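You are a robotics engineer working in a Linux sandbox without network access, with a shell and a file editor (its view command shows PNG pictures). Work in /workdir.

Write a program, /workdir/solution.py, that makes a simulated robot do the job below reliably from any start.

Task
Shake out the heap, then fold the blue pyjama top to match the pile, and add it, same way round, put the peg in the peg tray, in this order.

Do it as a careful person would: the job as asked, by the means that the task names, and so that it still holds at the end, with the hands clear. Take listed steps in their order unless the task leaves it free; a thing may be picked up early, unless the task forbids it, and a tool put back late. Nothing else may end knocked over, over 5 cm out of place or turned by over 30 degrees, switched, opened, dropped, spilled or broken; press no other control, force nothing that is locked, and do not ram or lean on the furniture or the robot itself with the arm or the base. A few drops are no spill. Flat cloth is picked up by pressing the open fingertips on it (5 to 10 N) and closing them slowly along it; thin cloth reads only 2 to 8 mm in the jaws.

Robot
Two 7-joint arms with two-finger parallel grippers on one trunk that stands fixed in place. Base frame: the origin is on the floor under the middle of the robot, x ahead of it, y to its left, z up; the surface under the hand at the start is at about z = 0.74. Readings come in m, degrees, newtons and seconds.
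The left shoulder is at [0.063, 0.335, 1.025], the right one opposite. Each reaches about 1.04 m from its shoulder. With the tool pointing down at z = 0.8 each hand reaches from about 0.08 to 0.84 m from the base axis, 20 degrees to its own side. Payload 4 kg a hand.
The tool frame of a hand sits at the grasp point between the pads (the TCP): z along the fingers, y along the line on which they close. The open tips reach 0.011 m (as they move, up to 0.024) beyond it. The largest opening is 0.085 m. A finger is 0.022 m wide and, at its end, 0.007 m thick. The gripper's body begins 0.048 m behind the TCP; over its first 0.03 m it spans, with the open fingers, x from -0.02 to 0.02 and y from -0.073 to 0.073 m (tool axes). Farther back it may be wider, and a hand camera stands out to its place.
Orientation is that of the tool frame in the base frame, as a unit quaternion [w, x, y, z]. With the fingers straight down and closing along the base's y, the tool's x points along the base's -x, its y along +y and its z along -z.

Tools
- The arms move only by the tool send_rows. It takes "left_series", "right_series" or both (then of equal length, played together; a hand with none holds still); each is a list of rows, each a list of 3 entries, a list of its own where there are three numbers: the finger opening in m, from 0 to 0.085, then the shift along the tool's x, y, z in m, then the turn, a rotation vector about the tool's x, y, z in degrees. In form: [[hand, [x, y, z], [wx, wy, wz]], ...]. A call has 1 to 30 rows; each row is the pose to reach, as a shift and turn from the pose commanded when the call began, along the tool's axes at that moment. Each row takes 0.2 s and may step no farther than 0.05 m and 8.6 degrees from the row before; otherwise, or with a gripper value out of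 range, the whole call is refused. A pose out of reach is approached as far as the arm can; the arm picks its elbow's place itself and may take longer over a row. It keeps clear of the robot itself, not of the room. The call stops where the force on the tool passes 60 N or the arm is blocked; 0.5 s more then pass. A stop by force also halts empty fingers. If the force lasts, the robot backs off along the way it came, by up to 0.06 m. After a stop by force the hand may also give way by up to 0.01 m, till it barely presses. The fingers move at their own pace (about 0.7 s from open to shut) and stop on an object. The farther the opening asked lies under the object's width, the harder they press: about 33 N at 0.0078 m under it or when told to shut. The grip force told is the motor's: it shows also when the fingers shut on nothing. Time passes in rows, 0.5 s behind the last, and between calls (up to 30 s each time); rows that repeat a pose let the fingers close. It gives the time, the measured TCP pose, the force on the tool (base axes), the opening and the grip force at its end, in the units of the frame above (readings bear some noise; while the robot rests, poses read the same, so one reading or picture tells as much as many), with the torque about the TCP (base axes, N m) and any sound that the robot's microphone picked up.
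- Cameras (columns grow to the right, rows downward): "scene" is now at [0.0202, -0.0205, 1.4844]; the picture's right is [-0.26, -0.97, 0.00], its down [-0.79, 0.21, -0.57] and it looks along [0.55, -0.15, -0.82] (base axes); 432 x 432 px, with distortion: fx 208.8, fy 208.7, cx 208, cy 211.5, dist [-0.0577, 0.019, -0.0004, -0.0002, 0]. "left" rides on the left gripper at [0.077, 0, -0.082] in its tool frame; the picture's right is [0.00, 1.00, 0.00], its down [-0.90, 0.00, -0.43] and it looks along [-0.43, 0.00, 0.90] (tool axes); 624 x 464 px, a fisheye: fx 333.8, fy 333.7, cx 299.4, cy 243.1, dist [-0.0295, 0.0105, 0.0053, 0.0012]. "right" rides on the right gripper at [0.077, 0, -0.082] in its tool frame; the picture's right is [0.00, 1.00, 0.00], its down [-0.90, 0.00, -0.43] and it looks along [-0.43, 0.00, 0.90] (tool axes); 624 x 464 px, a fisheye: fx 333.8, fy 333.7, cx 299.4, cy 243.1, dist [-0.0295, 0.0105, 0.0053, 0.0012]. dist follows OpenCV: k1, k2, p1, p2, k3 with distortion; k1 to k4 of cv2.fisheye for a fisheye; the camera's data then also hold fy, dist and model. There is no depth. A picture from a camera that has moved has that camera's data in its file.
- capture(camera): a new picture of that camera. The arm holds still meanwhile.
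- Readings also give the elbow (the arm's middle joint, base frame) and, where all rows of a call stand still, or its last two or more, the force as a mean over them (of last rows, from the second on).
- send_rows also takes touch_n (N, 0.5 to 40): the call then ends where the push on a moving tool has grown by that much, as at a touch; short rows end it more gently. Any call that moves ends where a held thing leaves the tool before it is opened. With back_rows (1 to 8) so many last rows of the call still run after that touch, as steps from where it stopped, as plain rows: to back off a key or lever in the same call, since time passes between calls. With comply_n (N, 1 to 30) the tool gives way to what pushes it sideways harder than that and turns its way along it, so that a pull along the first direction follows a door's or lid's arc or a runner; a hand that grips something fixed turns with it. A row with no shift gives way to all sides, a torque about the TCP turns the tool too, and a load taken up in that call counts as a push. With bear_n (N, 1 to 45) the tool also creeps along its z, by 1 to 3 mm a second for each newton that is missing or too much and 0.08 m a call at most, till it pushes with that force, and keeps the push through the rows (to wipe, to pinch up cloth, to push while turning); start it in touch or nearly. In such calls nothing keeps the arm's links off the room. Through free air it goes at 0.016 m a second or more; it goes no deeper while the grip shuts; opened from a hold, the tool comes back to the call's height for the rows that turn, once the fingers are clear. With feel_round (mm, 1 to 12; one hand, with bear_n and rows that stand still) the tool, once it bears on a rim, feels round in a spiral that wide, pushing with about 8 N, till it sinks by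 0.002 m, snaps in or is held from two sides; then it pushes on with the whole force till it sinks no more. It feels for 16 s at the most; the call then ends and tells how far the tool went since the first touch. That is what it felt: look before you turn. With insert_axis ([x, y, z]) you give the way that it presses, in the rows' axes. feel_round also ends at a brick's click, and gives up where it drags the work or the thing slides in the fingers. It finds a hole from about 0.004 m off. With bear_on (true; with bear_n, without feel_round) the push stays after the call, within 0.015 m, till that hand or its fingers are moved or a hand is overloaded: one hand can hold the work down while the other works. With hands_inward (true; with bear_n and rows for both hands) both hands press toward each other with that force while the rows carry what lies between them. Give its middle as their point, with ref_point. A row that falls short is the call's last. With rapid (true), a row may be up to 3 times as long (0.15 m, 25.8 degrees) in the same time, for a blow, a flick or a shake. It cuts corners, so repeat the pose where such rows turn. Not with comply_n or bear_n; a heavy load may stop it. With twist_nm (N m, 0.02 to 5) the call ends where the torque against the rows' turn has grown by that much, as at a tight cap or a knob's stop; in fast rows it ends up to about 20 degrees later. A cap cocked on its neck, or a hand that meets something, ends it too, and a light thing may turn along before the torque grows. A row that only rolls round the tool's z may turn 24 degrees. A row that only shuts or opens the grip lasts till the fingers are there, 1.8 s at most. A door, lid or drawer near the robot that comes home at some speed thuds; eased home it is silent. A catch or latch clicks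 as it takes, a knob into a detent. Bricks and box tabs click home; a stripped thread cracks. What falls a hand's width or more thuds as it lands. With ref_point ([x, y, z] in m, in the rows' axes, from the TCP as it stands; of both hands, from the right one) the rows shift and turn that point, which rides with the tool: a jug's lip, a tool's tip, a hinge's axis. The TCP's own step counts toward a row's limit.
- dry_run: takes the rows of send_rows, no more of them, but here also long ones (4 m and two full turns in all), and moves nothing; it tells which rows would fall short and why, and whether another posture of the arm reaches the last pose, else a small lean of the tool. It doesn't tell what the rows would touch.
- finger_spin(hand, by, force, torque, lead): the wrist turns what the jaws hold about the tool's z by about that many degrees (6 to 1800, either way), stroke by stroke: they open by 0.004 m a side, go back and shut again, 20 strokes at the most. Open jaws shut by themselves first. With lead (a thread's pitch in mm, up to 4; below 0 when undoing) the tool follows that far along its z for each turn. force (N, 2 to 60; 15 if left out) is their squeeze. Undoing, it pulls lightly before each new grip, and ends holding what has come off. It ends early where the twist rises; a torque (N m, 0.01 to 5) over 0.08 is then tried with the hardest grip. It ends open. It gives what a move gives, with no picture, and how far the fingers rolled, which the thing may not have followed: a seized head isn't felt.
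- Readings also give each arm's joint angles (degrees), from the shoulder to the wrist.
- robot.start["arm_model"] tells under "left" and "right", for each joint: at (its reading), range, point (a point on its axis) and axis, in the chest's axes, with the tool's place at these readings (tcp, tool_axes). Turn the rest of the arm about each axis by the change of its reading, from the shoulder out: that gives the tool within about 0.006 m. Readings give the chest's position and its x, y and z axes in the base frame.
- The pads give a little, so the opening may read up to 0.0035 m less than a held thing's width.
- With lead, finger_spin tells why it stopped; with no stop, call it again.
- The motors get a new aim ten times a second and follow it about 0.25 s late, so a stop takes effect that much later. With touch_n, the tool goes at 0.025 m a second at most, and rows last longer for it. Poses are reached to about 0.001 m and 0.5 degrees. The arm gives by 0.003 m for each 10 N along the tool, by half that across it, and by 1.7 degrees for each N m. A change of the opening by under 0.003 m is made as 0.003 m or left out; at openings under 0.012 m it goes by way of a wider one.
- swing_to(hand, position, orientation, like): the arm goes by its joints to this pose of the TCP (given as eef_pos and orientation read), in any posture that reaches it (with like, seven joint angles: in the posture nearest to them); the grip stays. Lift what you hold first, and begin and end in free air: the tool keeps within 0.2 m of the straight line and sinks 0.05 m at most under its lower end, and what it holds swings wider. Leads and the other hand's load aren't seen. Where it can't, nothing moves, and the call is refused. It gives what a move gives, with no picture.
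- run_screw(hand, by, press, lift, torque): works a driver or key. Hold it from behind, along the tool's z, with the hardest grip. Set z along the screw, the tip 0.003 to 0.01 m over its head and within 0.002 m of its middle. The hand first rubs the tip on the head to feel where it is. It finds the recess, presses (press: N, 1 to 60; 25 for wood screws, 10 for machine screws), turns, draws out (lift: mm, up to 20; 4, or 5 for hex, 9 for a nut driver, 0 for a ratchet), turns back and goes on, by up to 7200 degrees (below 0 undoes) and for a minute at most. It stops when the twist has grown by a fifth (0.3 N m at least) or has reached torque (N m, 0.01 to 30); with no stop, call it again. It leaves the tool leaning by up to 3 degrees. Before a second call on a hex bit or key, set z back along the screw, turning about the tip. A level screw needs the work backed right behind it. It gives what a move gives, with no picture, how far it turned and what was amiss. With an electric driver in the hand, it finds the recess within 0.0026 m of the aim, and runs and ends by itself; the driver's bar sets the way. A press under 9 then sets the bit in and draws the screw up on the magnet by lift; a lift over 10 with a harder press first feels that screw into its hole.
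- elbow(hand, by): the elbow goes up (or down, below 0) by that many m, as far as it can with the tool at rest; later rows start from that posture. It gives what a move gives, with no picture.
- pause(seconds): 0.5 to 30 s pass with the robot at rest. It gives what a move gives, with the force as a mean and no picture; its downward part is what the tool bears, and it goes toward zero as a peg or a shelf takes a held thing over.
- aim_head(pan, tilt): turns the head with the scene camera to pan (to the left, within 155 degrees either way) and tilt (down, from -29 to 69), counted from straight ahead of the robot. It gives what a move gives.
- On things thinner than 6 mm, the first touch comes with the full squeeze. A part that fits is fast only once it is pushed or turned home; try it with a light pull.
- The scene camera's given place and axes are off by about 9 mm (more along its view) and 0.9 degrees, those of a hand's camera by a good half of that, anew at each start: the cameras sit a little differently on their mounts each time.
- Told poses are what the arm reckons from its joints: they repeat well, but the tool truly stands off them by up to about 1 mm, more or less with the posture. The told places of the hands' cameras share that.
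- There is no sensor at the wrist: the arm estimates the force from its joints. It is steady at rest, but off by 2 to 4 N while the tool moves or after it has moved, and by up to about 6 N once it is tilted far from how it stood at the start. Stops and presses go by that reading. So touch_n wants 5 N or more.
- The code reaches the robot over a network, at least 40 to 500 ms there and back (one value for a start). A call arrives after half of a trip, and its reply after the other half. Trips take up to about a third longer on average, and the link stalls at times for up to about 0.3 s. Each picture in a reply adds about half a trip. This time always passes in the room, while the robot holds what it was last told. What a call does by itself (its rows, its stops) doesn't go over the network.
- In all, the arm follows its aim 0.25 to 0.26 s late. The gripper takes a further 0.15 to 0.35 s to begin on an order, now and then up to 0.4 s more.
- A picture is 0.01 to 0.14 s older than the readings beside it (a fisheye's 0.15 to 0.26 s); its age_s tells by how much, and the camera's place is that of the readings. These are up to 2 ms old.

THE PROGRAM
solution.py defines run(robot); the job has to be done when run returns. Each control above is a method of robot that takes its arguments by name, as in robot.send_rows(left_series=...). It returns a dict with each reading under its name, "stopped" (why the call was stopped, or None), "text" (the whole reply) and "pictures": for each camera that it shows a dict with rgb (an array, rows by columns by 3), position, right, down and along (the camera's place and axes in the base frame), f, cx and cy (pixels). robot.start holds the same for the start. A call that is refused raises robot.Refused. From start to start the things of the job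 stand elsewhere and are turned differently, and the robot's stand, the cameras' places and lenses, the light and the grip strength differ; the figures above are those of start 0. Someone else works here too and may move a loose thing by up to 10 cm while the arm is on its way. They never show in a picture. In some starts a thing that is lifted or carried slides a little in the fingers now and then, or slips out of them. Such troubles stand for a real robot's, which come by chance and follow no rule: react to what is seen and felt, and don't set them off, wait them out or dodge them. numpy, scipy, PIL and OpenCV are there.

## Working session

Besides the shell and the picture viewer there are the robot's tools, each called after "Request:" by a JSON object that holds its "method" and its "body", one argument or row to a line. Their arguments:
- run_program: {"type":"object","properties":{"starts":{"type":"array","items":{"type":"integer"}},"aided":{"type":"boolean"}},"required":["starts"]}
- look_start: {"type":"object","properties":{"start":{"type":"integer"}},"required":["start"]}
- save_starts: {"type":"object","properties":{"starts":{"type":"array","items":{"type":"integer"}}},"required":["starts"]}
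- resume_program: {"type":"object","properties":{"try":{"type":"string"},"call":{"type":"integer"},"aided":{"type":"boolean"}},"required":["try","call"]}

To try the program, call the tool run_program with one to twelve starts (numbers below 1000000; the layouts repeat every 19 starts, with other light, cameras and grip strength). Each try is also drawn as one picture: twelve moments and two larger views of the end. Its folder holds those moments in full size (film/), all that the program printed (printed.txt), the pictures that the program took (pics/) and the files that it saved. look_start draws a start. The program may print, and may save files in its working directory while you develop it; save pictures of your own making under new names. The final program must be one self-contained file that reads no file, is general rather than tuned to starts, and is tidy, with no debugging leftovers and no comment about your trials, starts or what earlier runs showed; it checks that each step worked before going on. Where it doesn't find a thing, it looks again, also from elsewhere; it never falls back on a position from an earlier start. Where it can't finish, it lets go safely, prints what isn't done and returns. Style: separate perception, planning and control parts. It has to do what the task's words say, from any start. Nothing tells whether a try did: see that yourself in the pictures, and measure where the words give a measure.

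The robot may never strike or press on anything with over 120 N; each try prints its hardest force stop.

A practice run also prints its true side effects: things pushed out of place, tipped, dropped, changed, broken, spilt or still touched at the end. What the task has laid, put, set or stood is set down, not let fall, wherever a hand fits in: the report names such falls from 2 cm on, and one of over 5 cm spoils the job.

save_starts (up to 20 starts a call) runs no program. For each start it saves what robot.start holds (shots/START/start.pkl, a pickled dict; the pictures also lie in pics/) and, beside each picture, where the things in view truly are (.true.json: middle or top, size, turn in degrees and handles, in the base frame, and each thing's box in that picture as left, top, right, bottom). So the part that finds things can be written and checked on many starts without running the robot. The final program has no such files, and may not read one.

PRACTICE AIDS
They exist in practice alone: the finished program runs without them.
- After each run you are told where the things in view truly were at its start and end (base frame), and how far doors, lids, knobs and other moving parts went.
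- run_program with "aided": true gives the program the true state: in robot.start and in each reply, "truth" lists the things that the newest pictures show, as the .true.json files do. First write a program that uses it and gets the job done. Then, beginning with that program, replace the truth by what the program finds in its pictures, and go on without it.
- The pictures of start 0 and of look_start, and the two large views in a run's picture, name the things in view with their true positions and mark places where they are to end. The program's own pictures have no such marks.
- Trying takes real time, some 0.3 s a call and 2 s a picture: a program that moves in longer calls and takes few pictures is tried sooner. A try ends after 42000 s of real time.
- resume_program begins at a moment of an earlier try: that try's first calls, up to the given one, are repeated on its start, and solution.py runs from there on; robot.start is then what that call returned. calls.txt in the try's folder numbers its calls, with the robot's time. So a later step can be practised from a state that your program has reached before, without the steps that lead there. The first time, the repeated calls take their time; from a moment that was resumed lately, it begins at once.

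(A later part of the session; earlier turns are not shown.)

View /workdir/view/d.png

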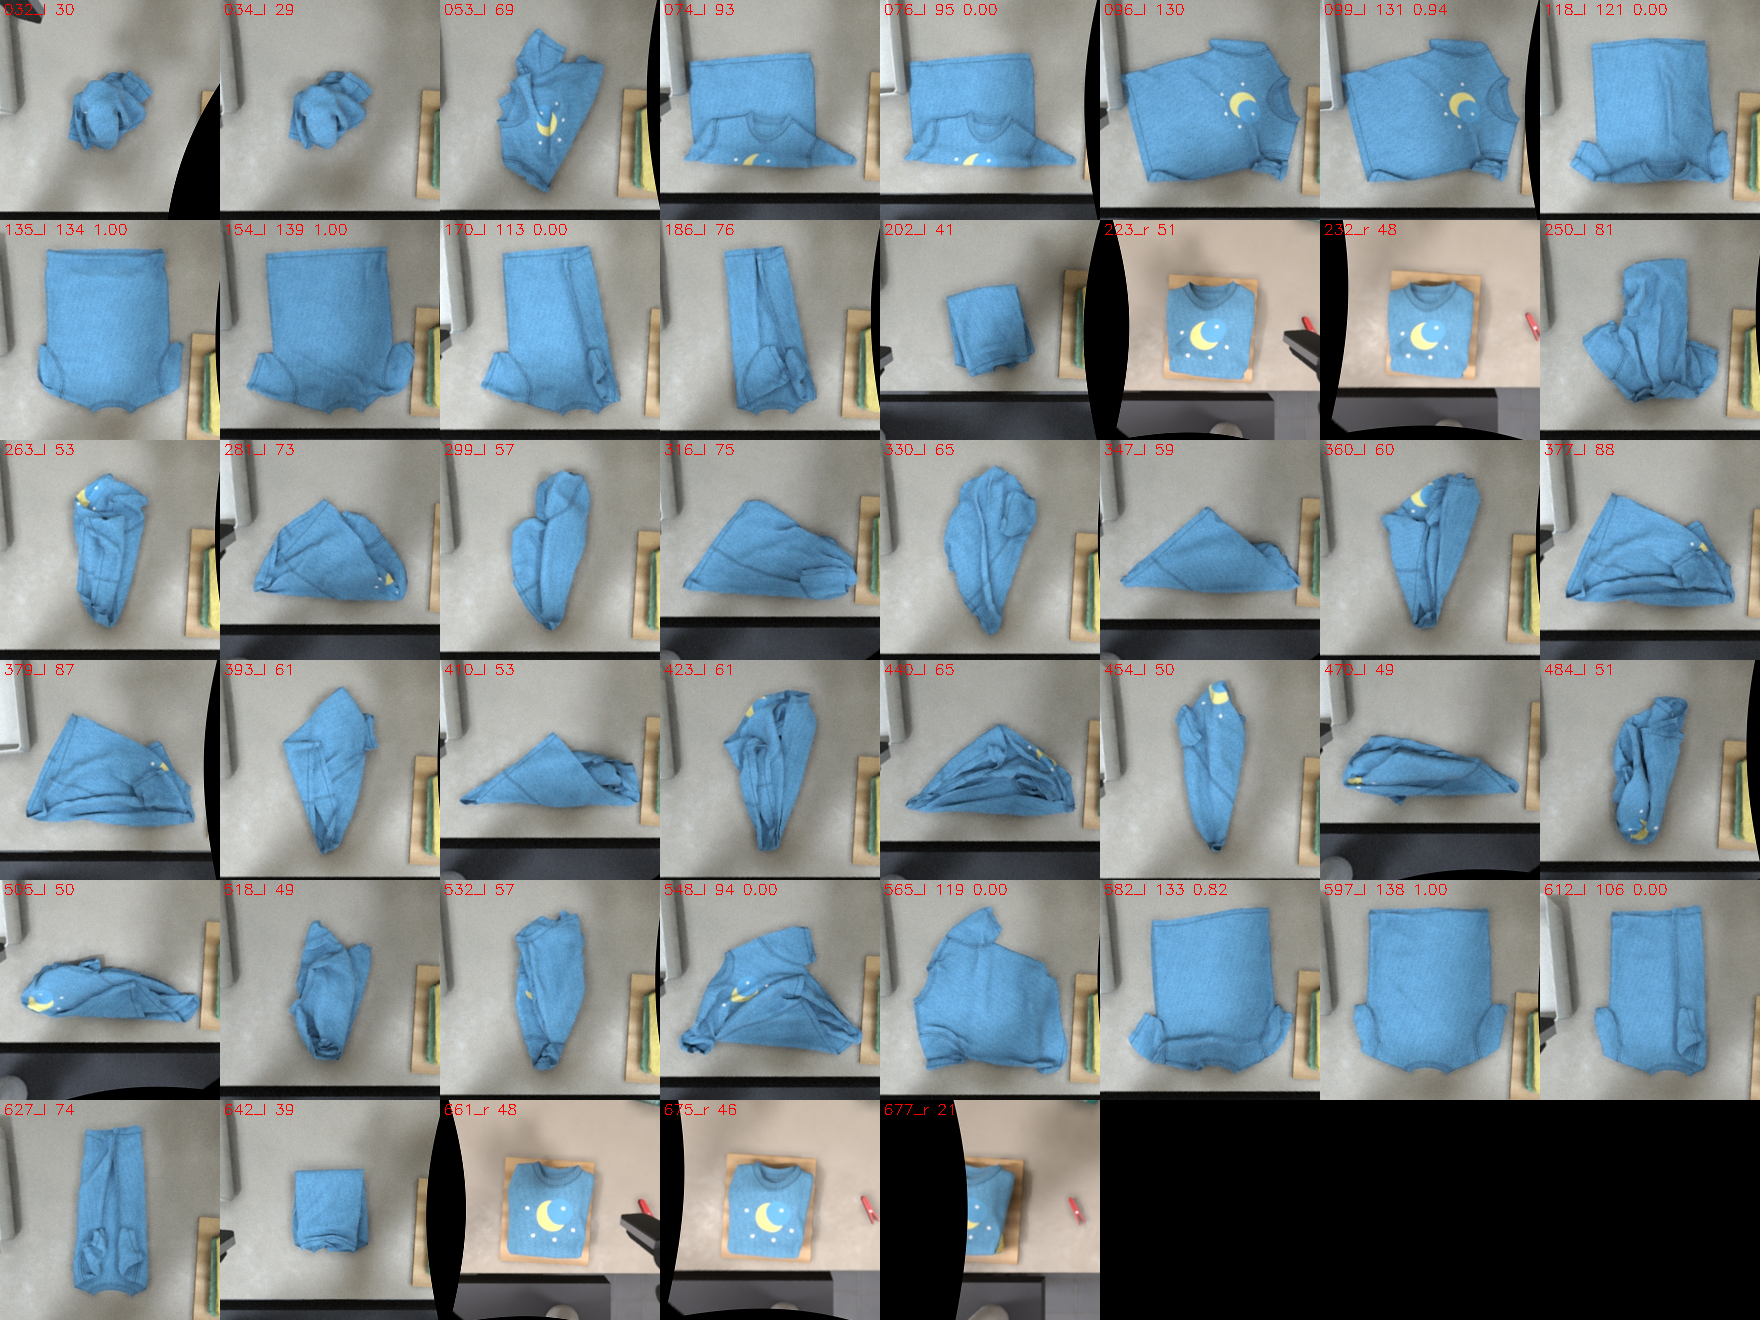

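View /workdir/view/e.png

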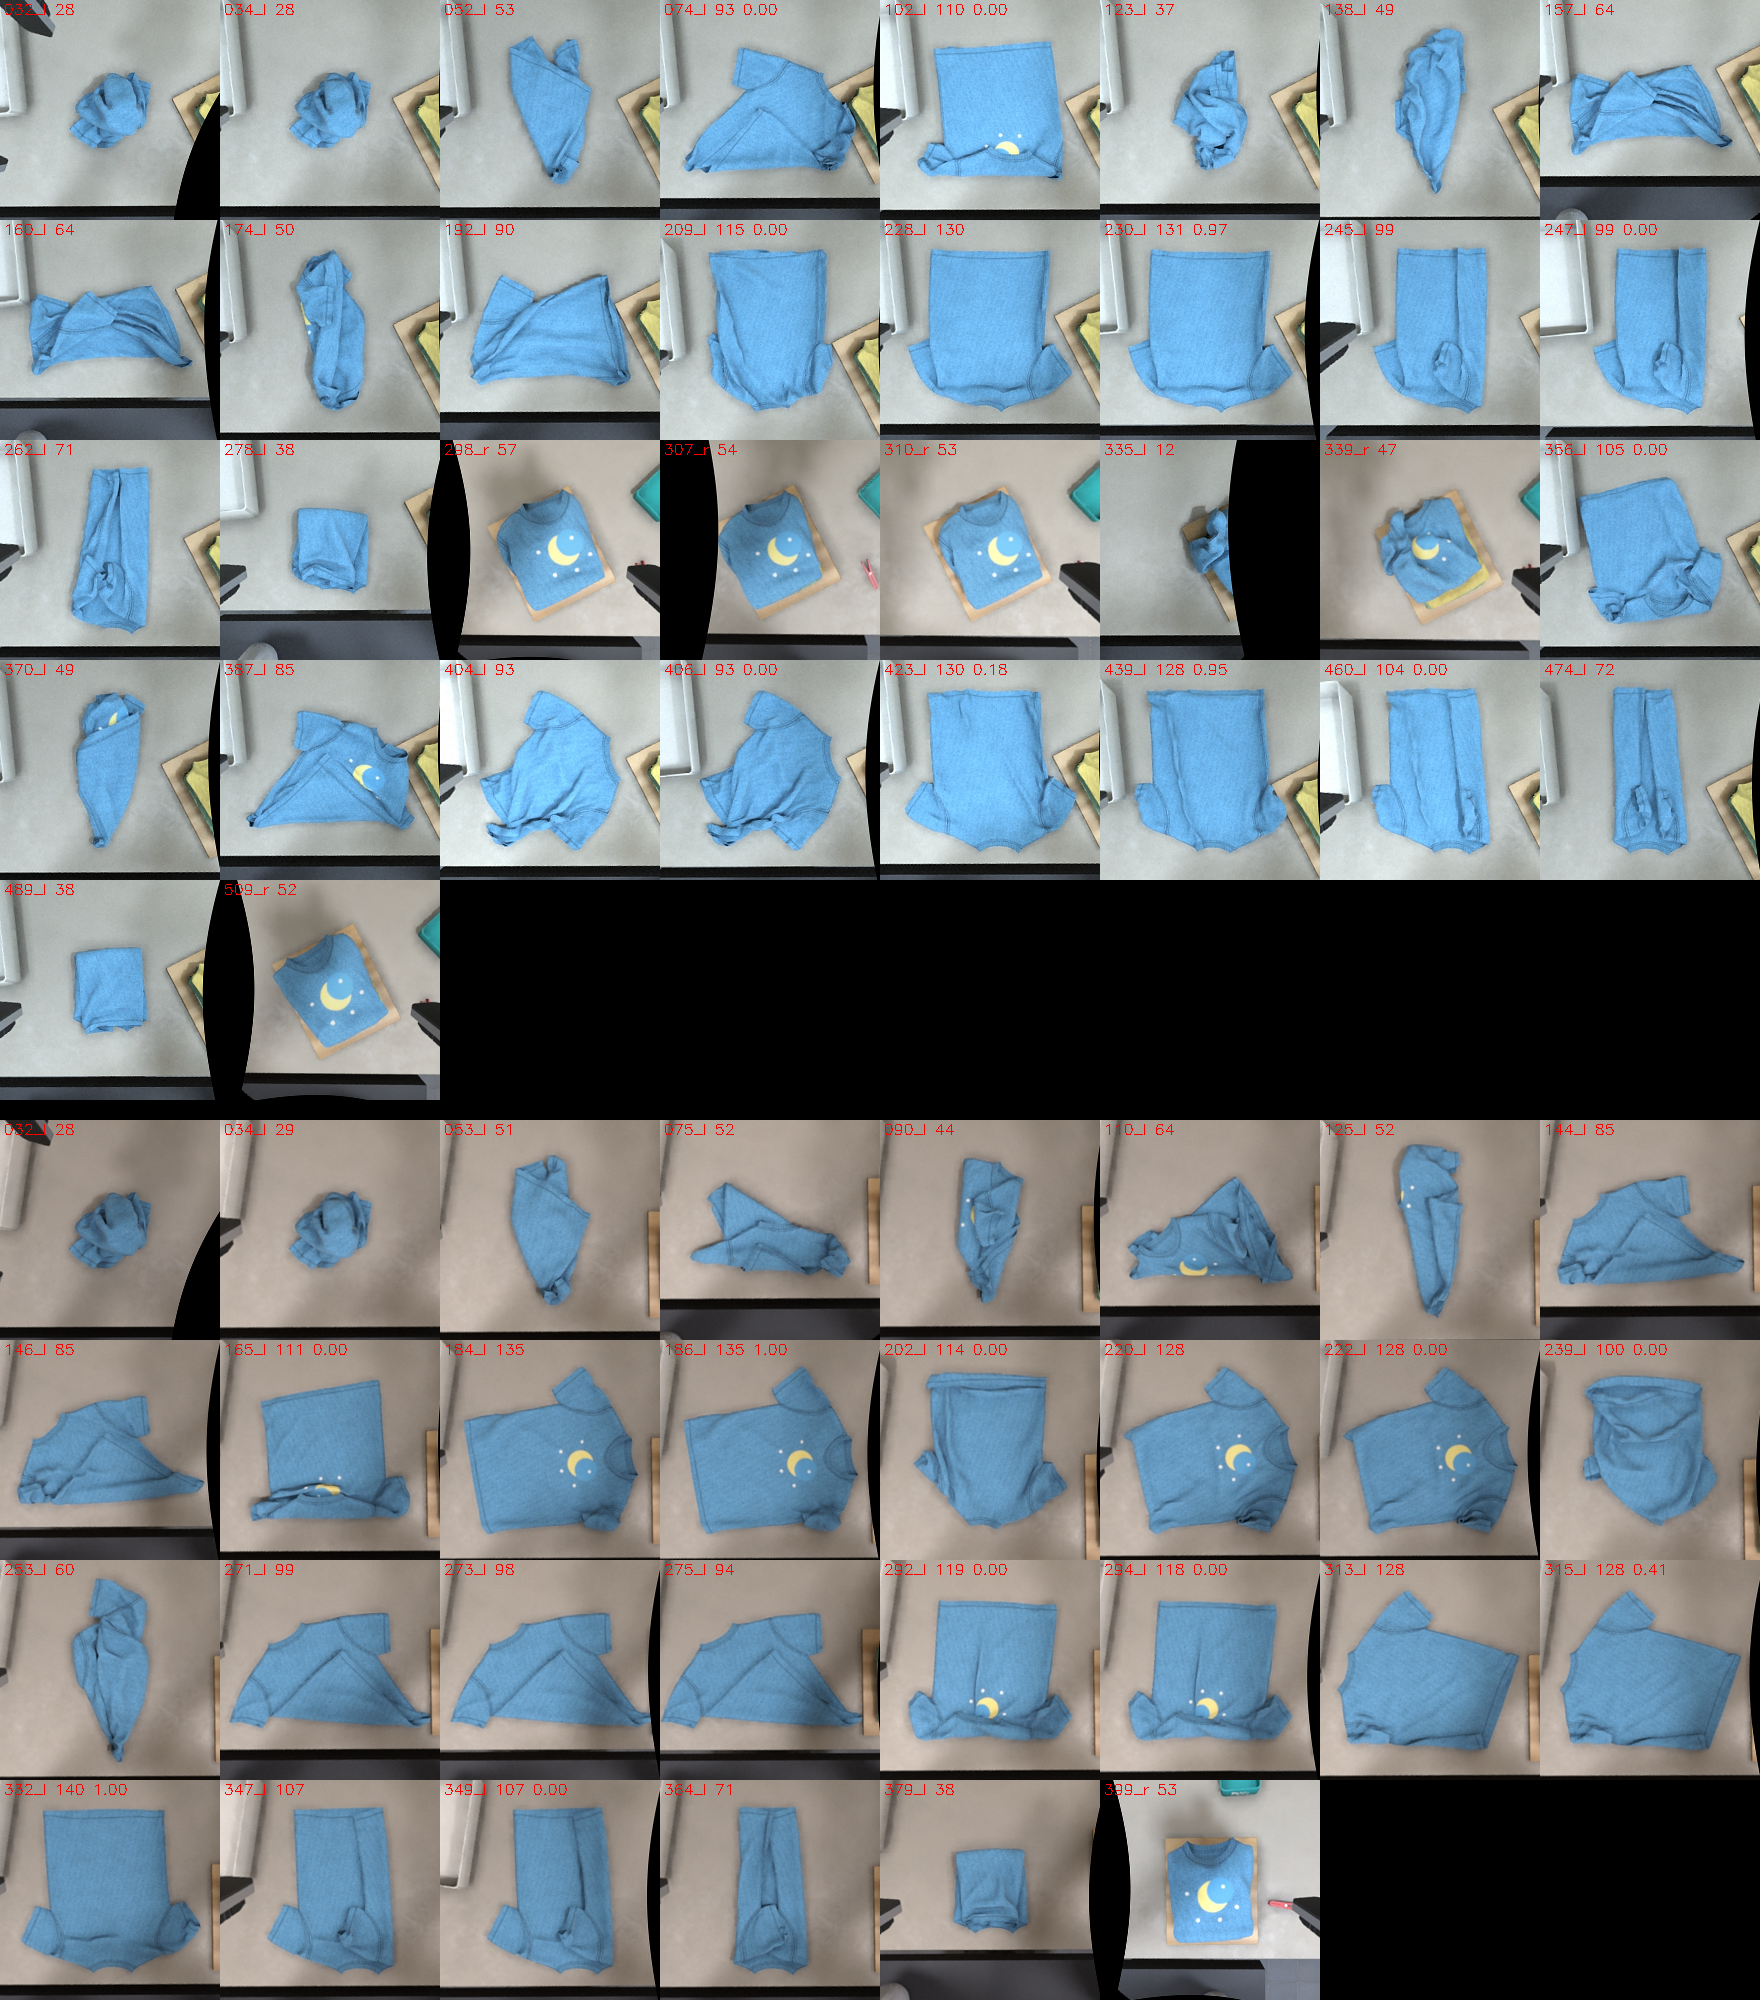

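View /workdir/view/a.png

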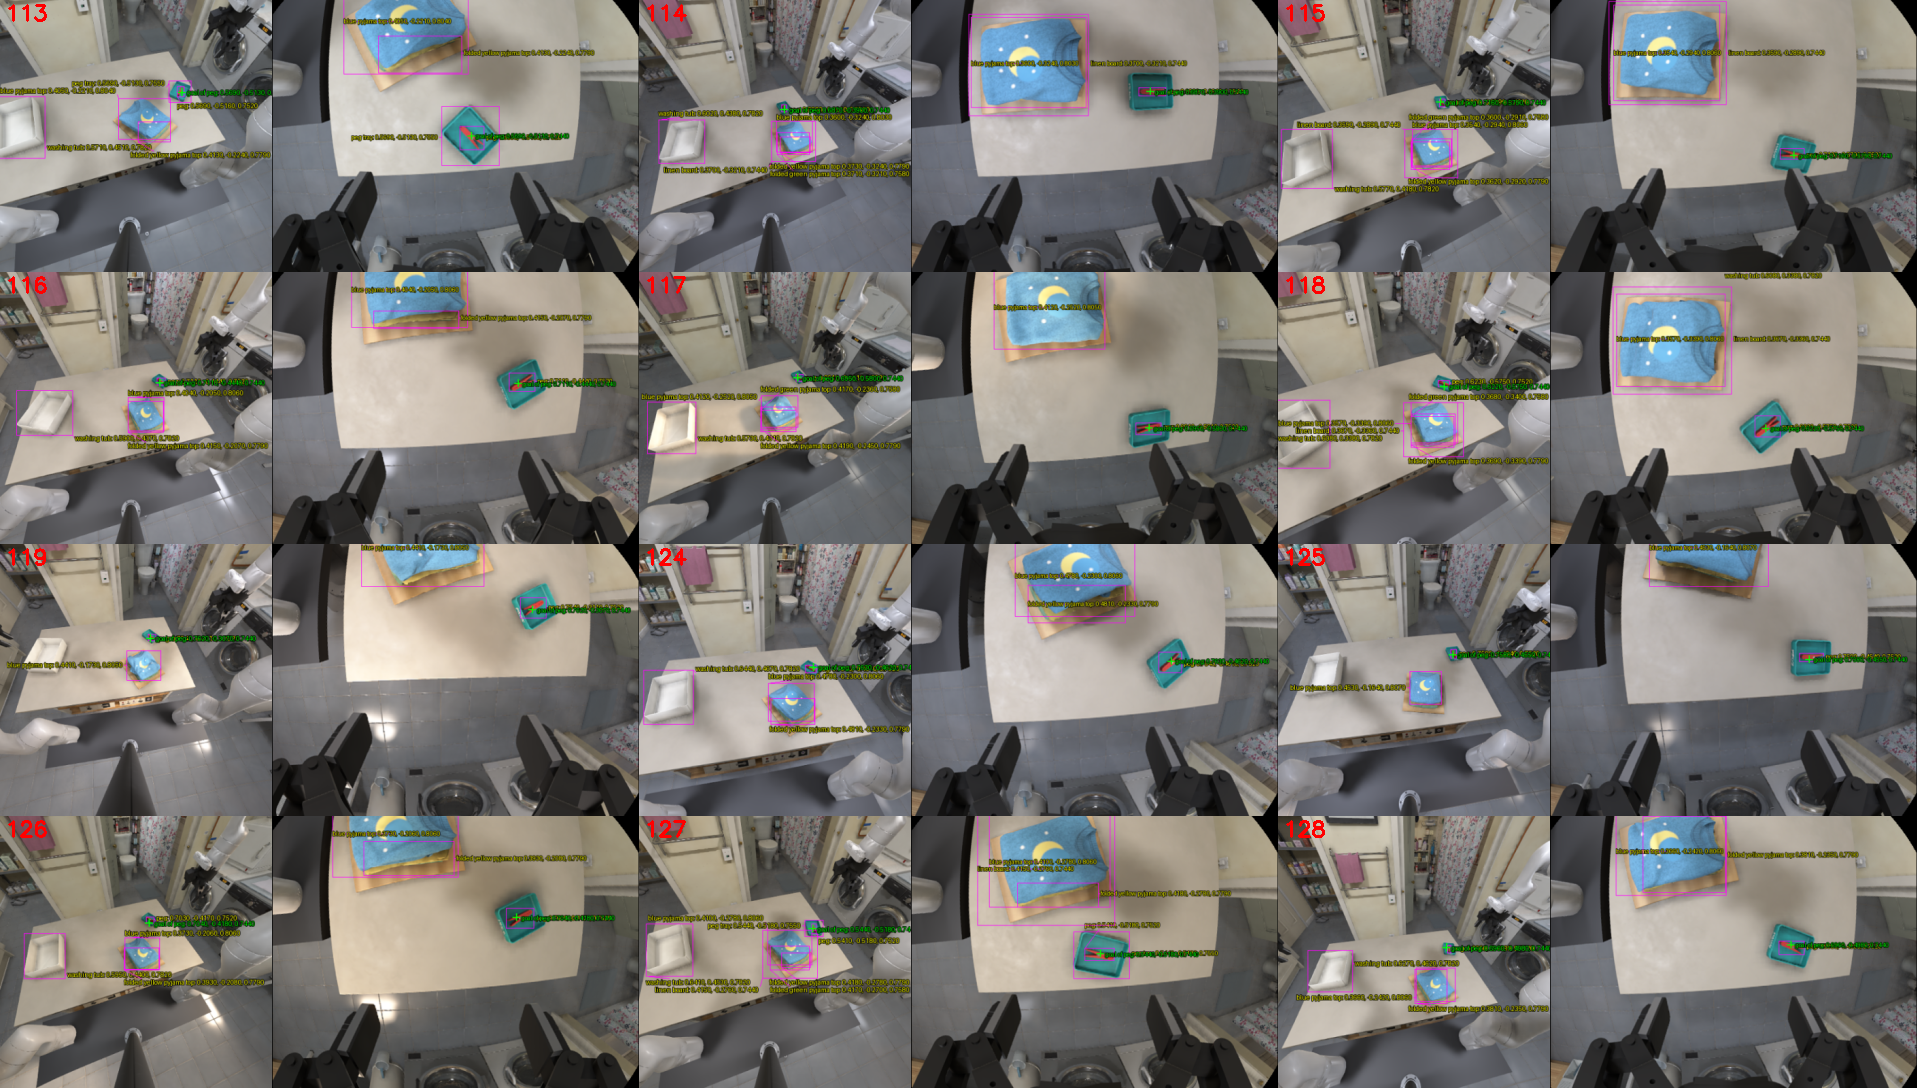

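View /workdir/view/b.png

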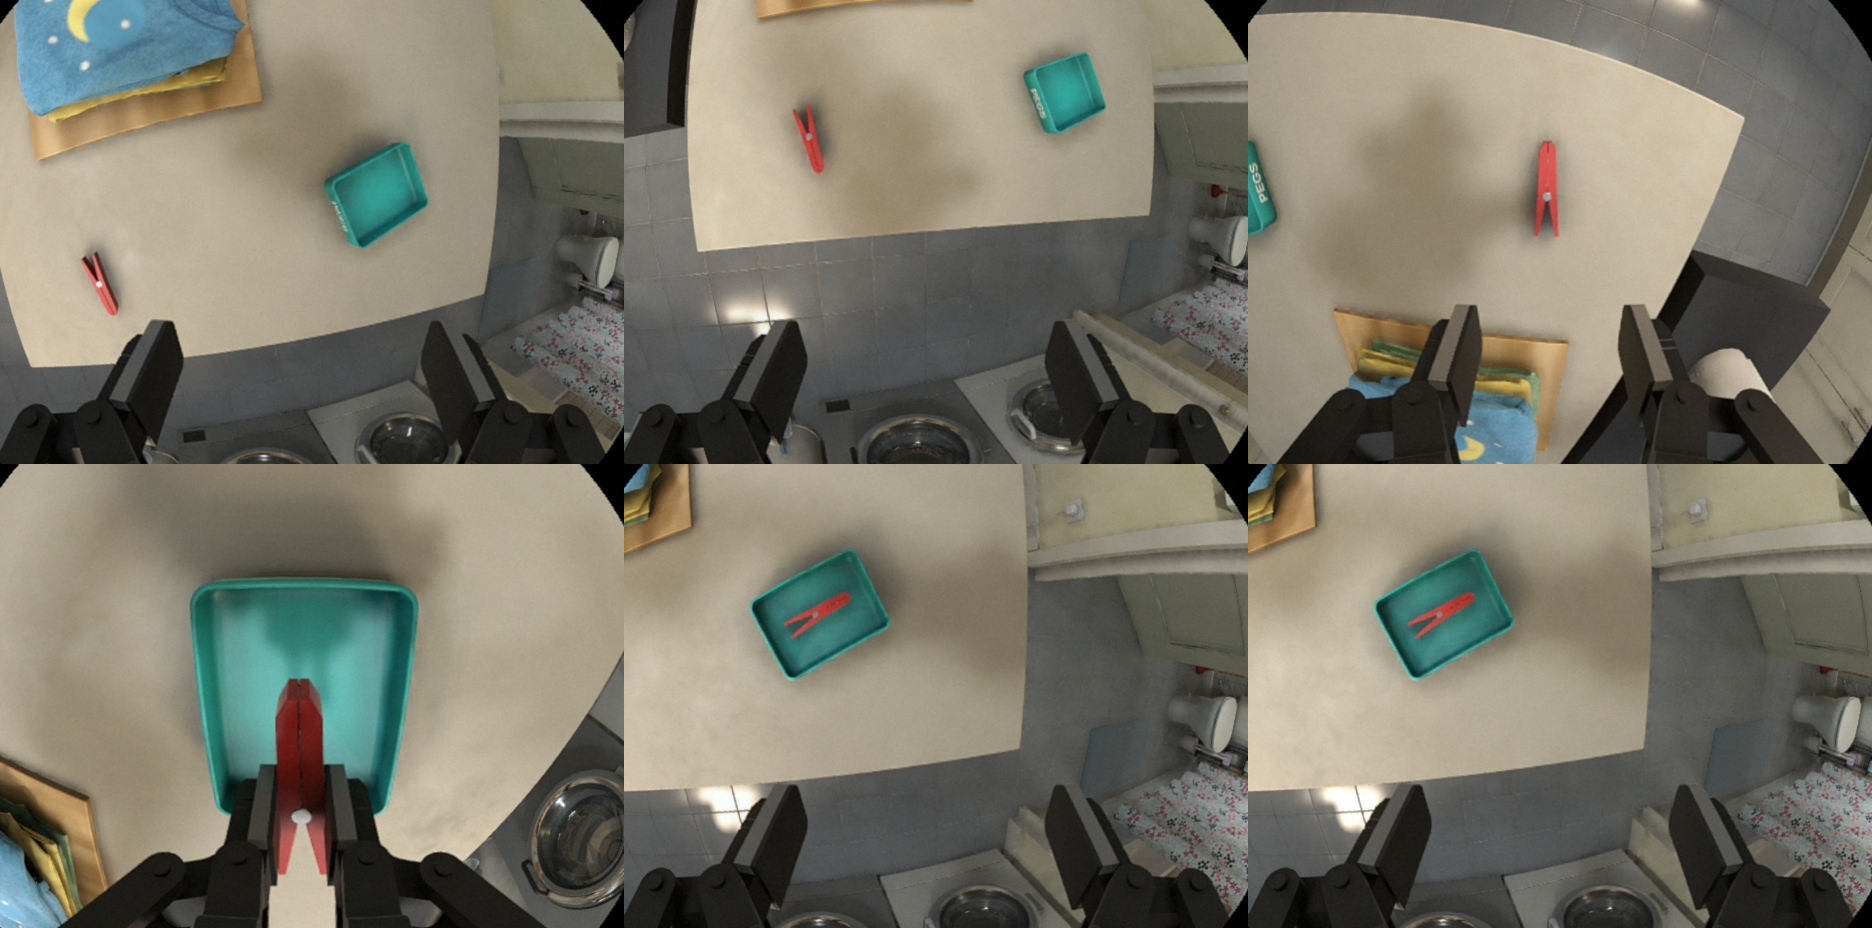

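```bash
cd /workdir && cmp solution.py old/solution_039.py && echo "same as tested build" && python3 -m py_compile solution.py && echo compiles && wc -l solution.py && grep -nE "open\(|pickle|truth|np\.load|imread|imwrite|\.save\(" solution.py; ls
```

```text
same as tested build
compiles
1304 solution.py
__pycache__
big.py
big2.py
build.sh
cams.py
data.py
ed.py
ev.sh
ev2.sh
ex.py
flat.py
geo.py
kin.py
lg.sh
lib0.py
lint.py
looks.py
m1.py
m1.txt
m2.txt
mkexp.py
mock.py
mock2.py
old
pics
runs
sheet.py
shots
solution.py
src
start0
sv.py
t1.py
t10.py
t11.py
t12.py
t13.py
t14.py
t15.py
t16.py
t17.py
t18.py
t19.py
t2.py
t20.py
t21.py
t22.py
t23.py
t24.py
t25.py
t26.py
t27.py
t28.py
t29.py
t3.py
t30.py
t31.py
t32.py
t33.py
t34.py
t35.py
t36.py
t37.py
t38.py
t4.py
t5.py
t6.py
t7.py
t8.py
t9.py
u1.py
u10.py
u11.py
u12.py
u2.py
u3.py
u4.py
u5.py
u6.py
u7.py
u8.py
u9.py
view
xp.sh
zoom.py
```

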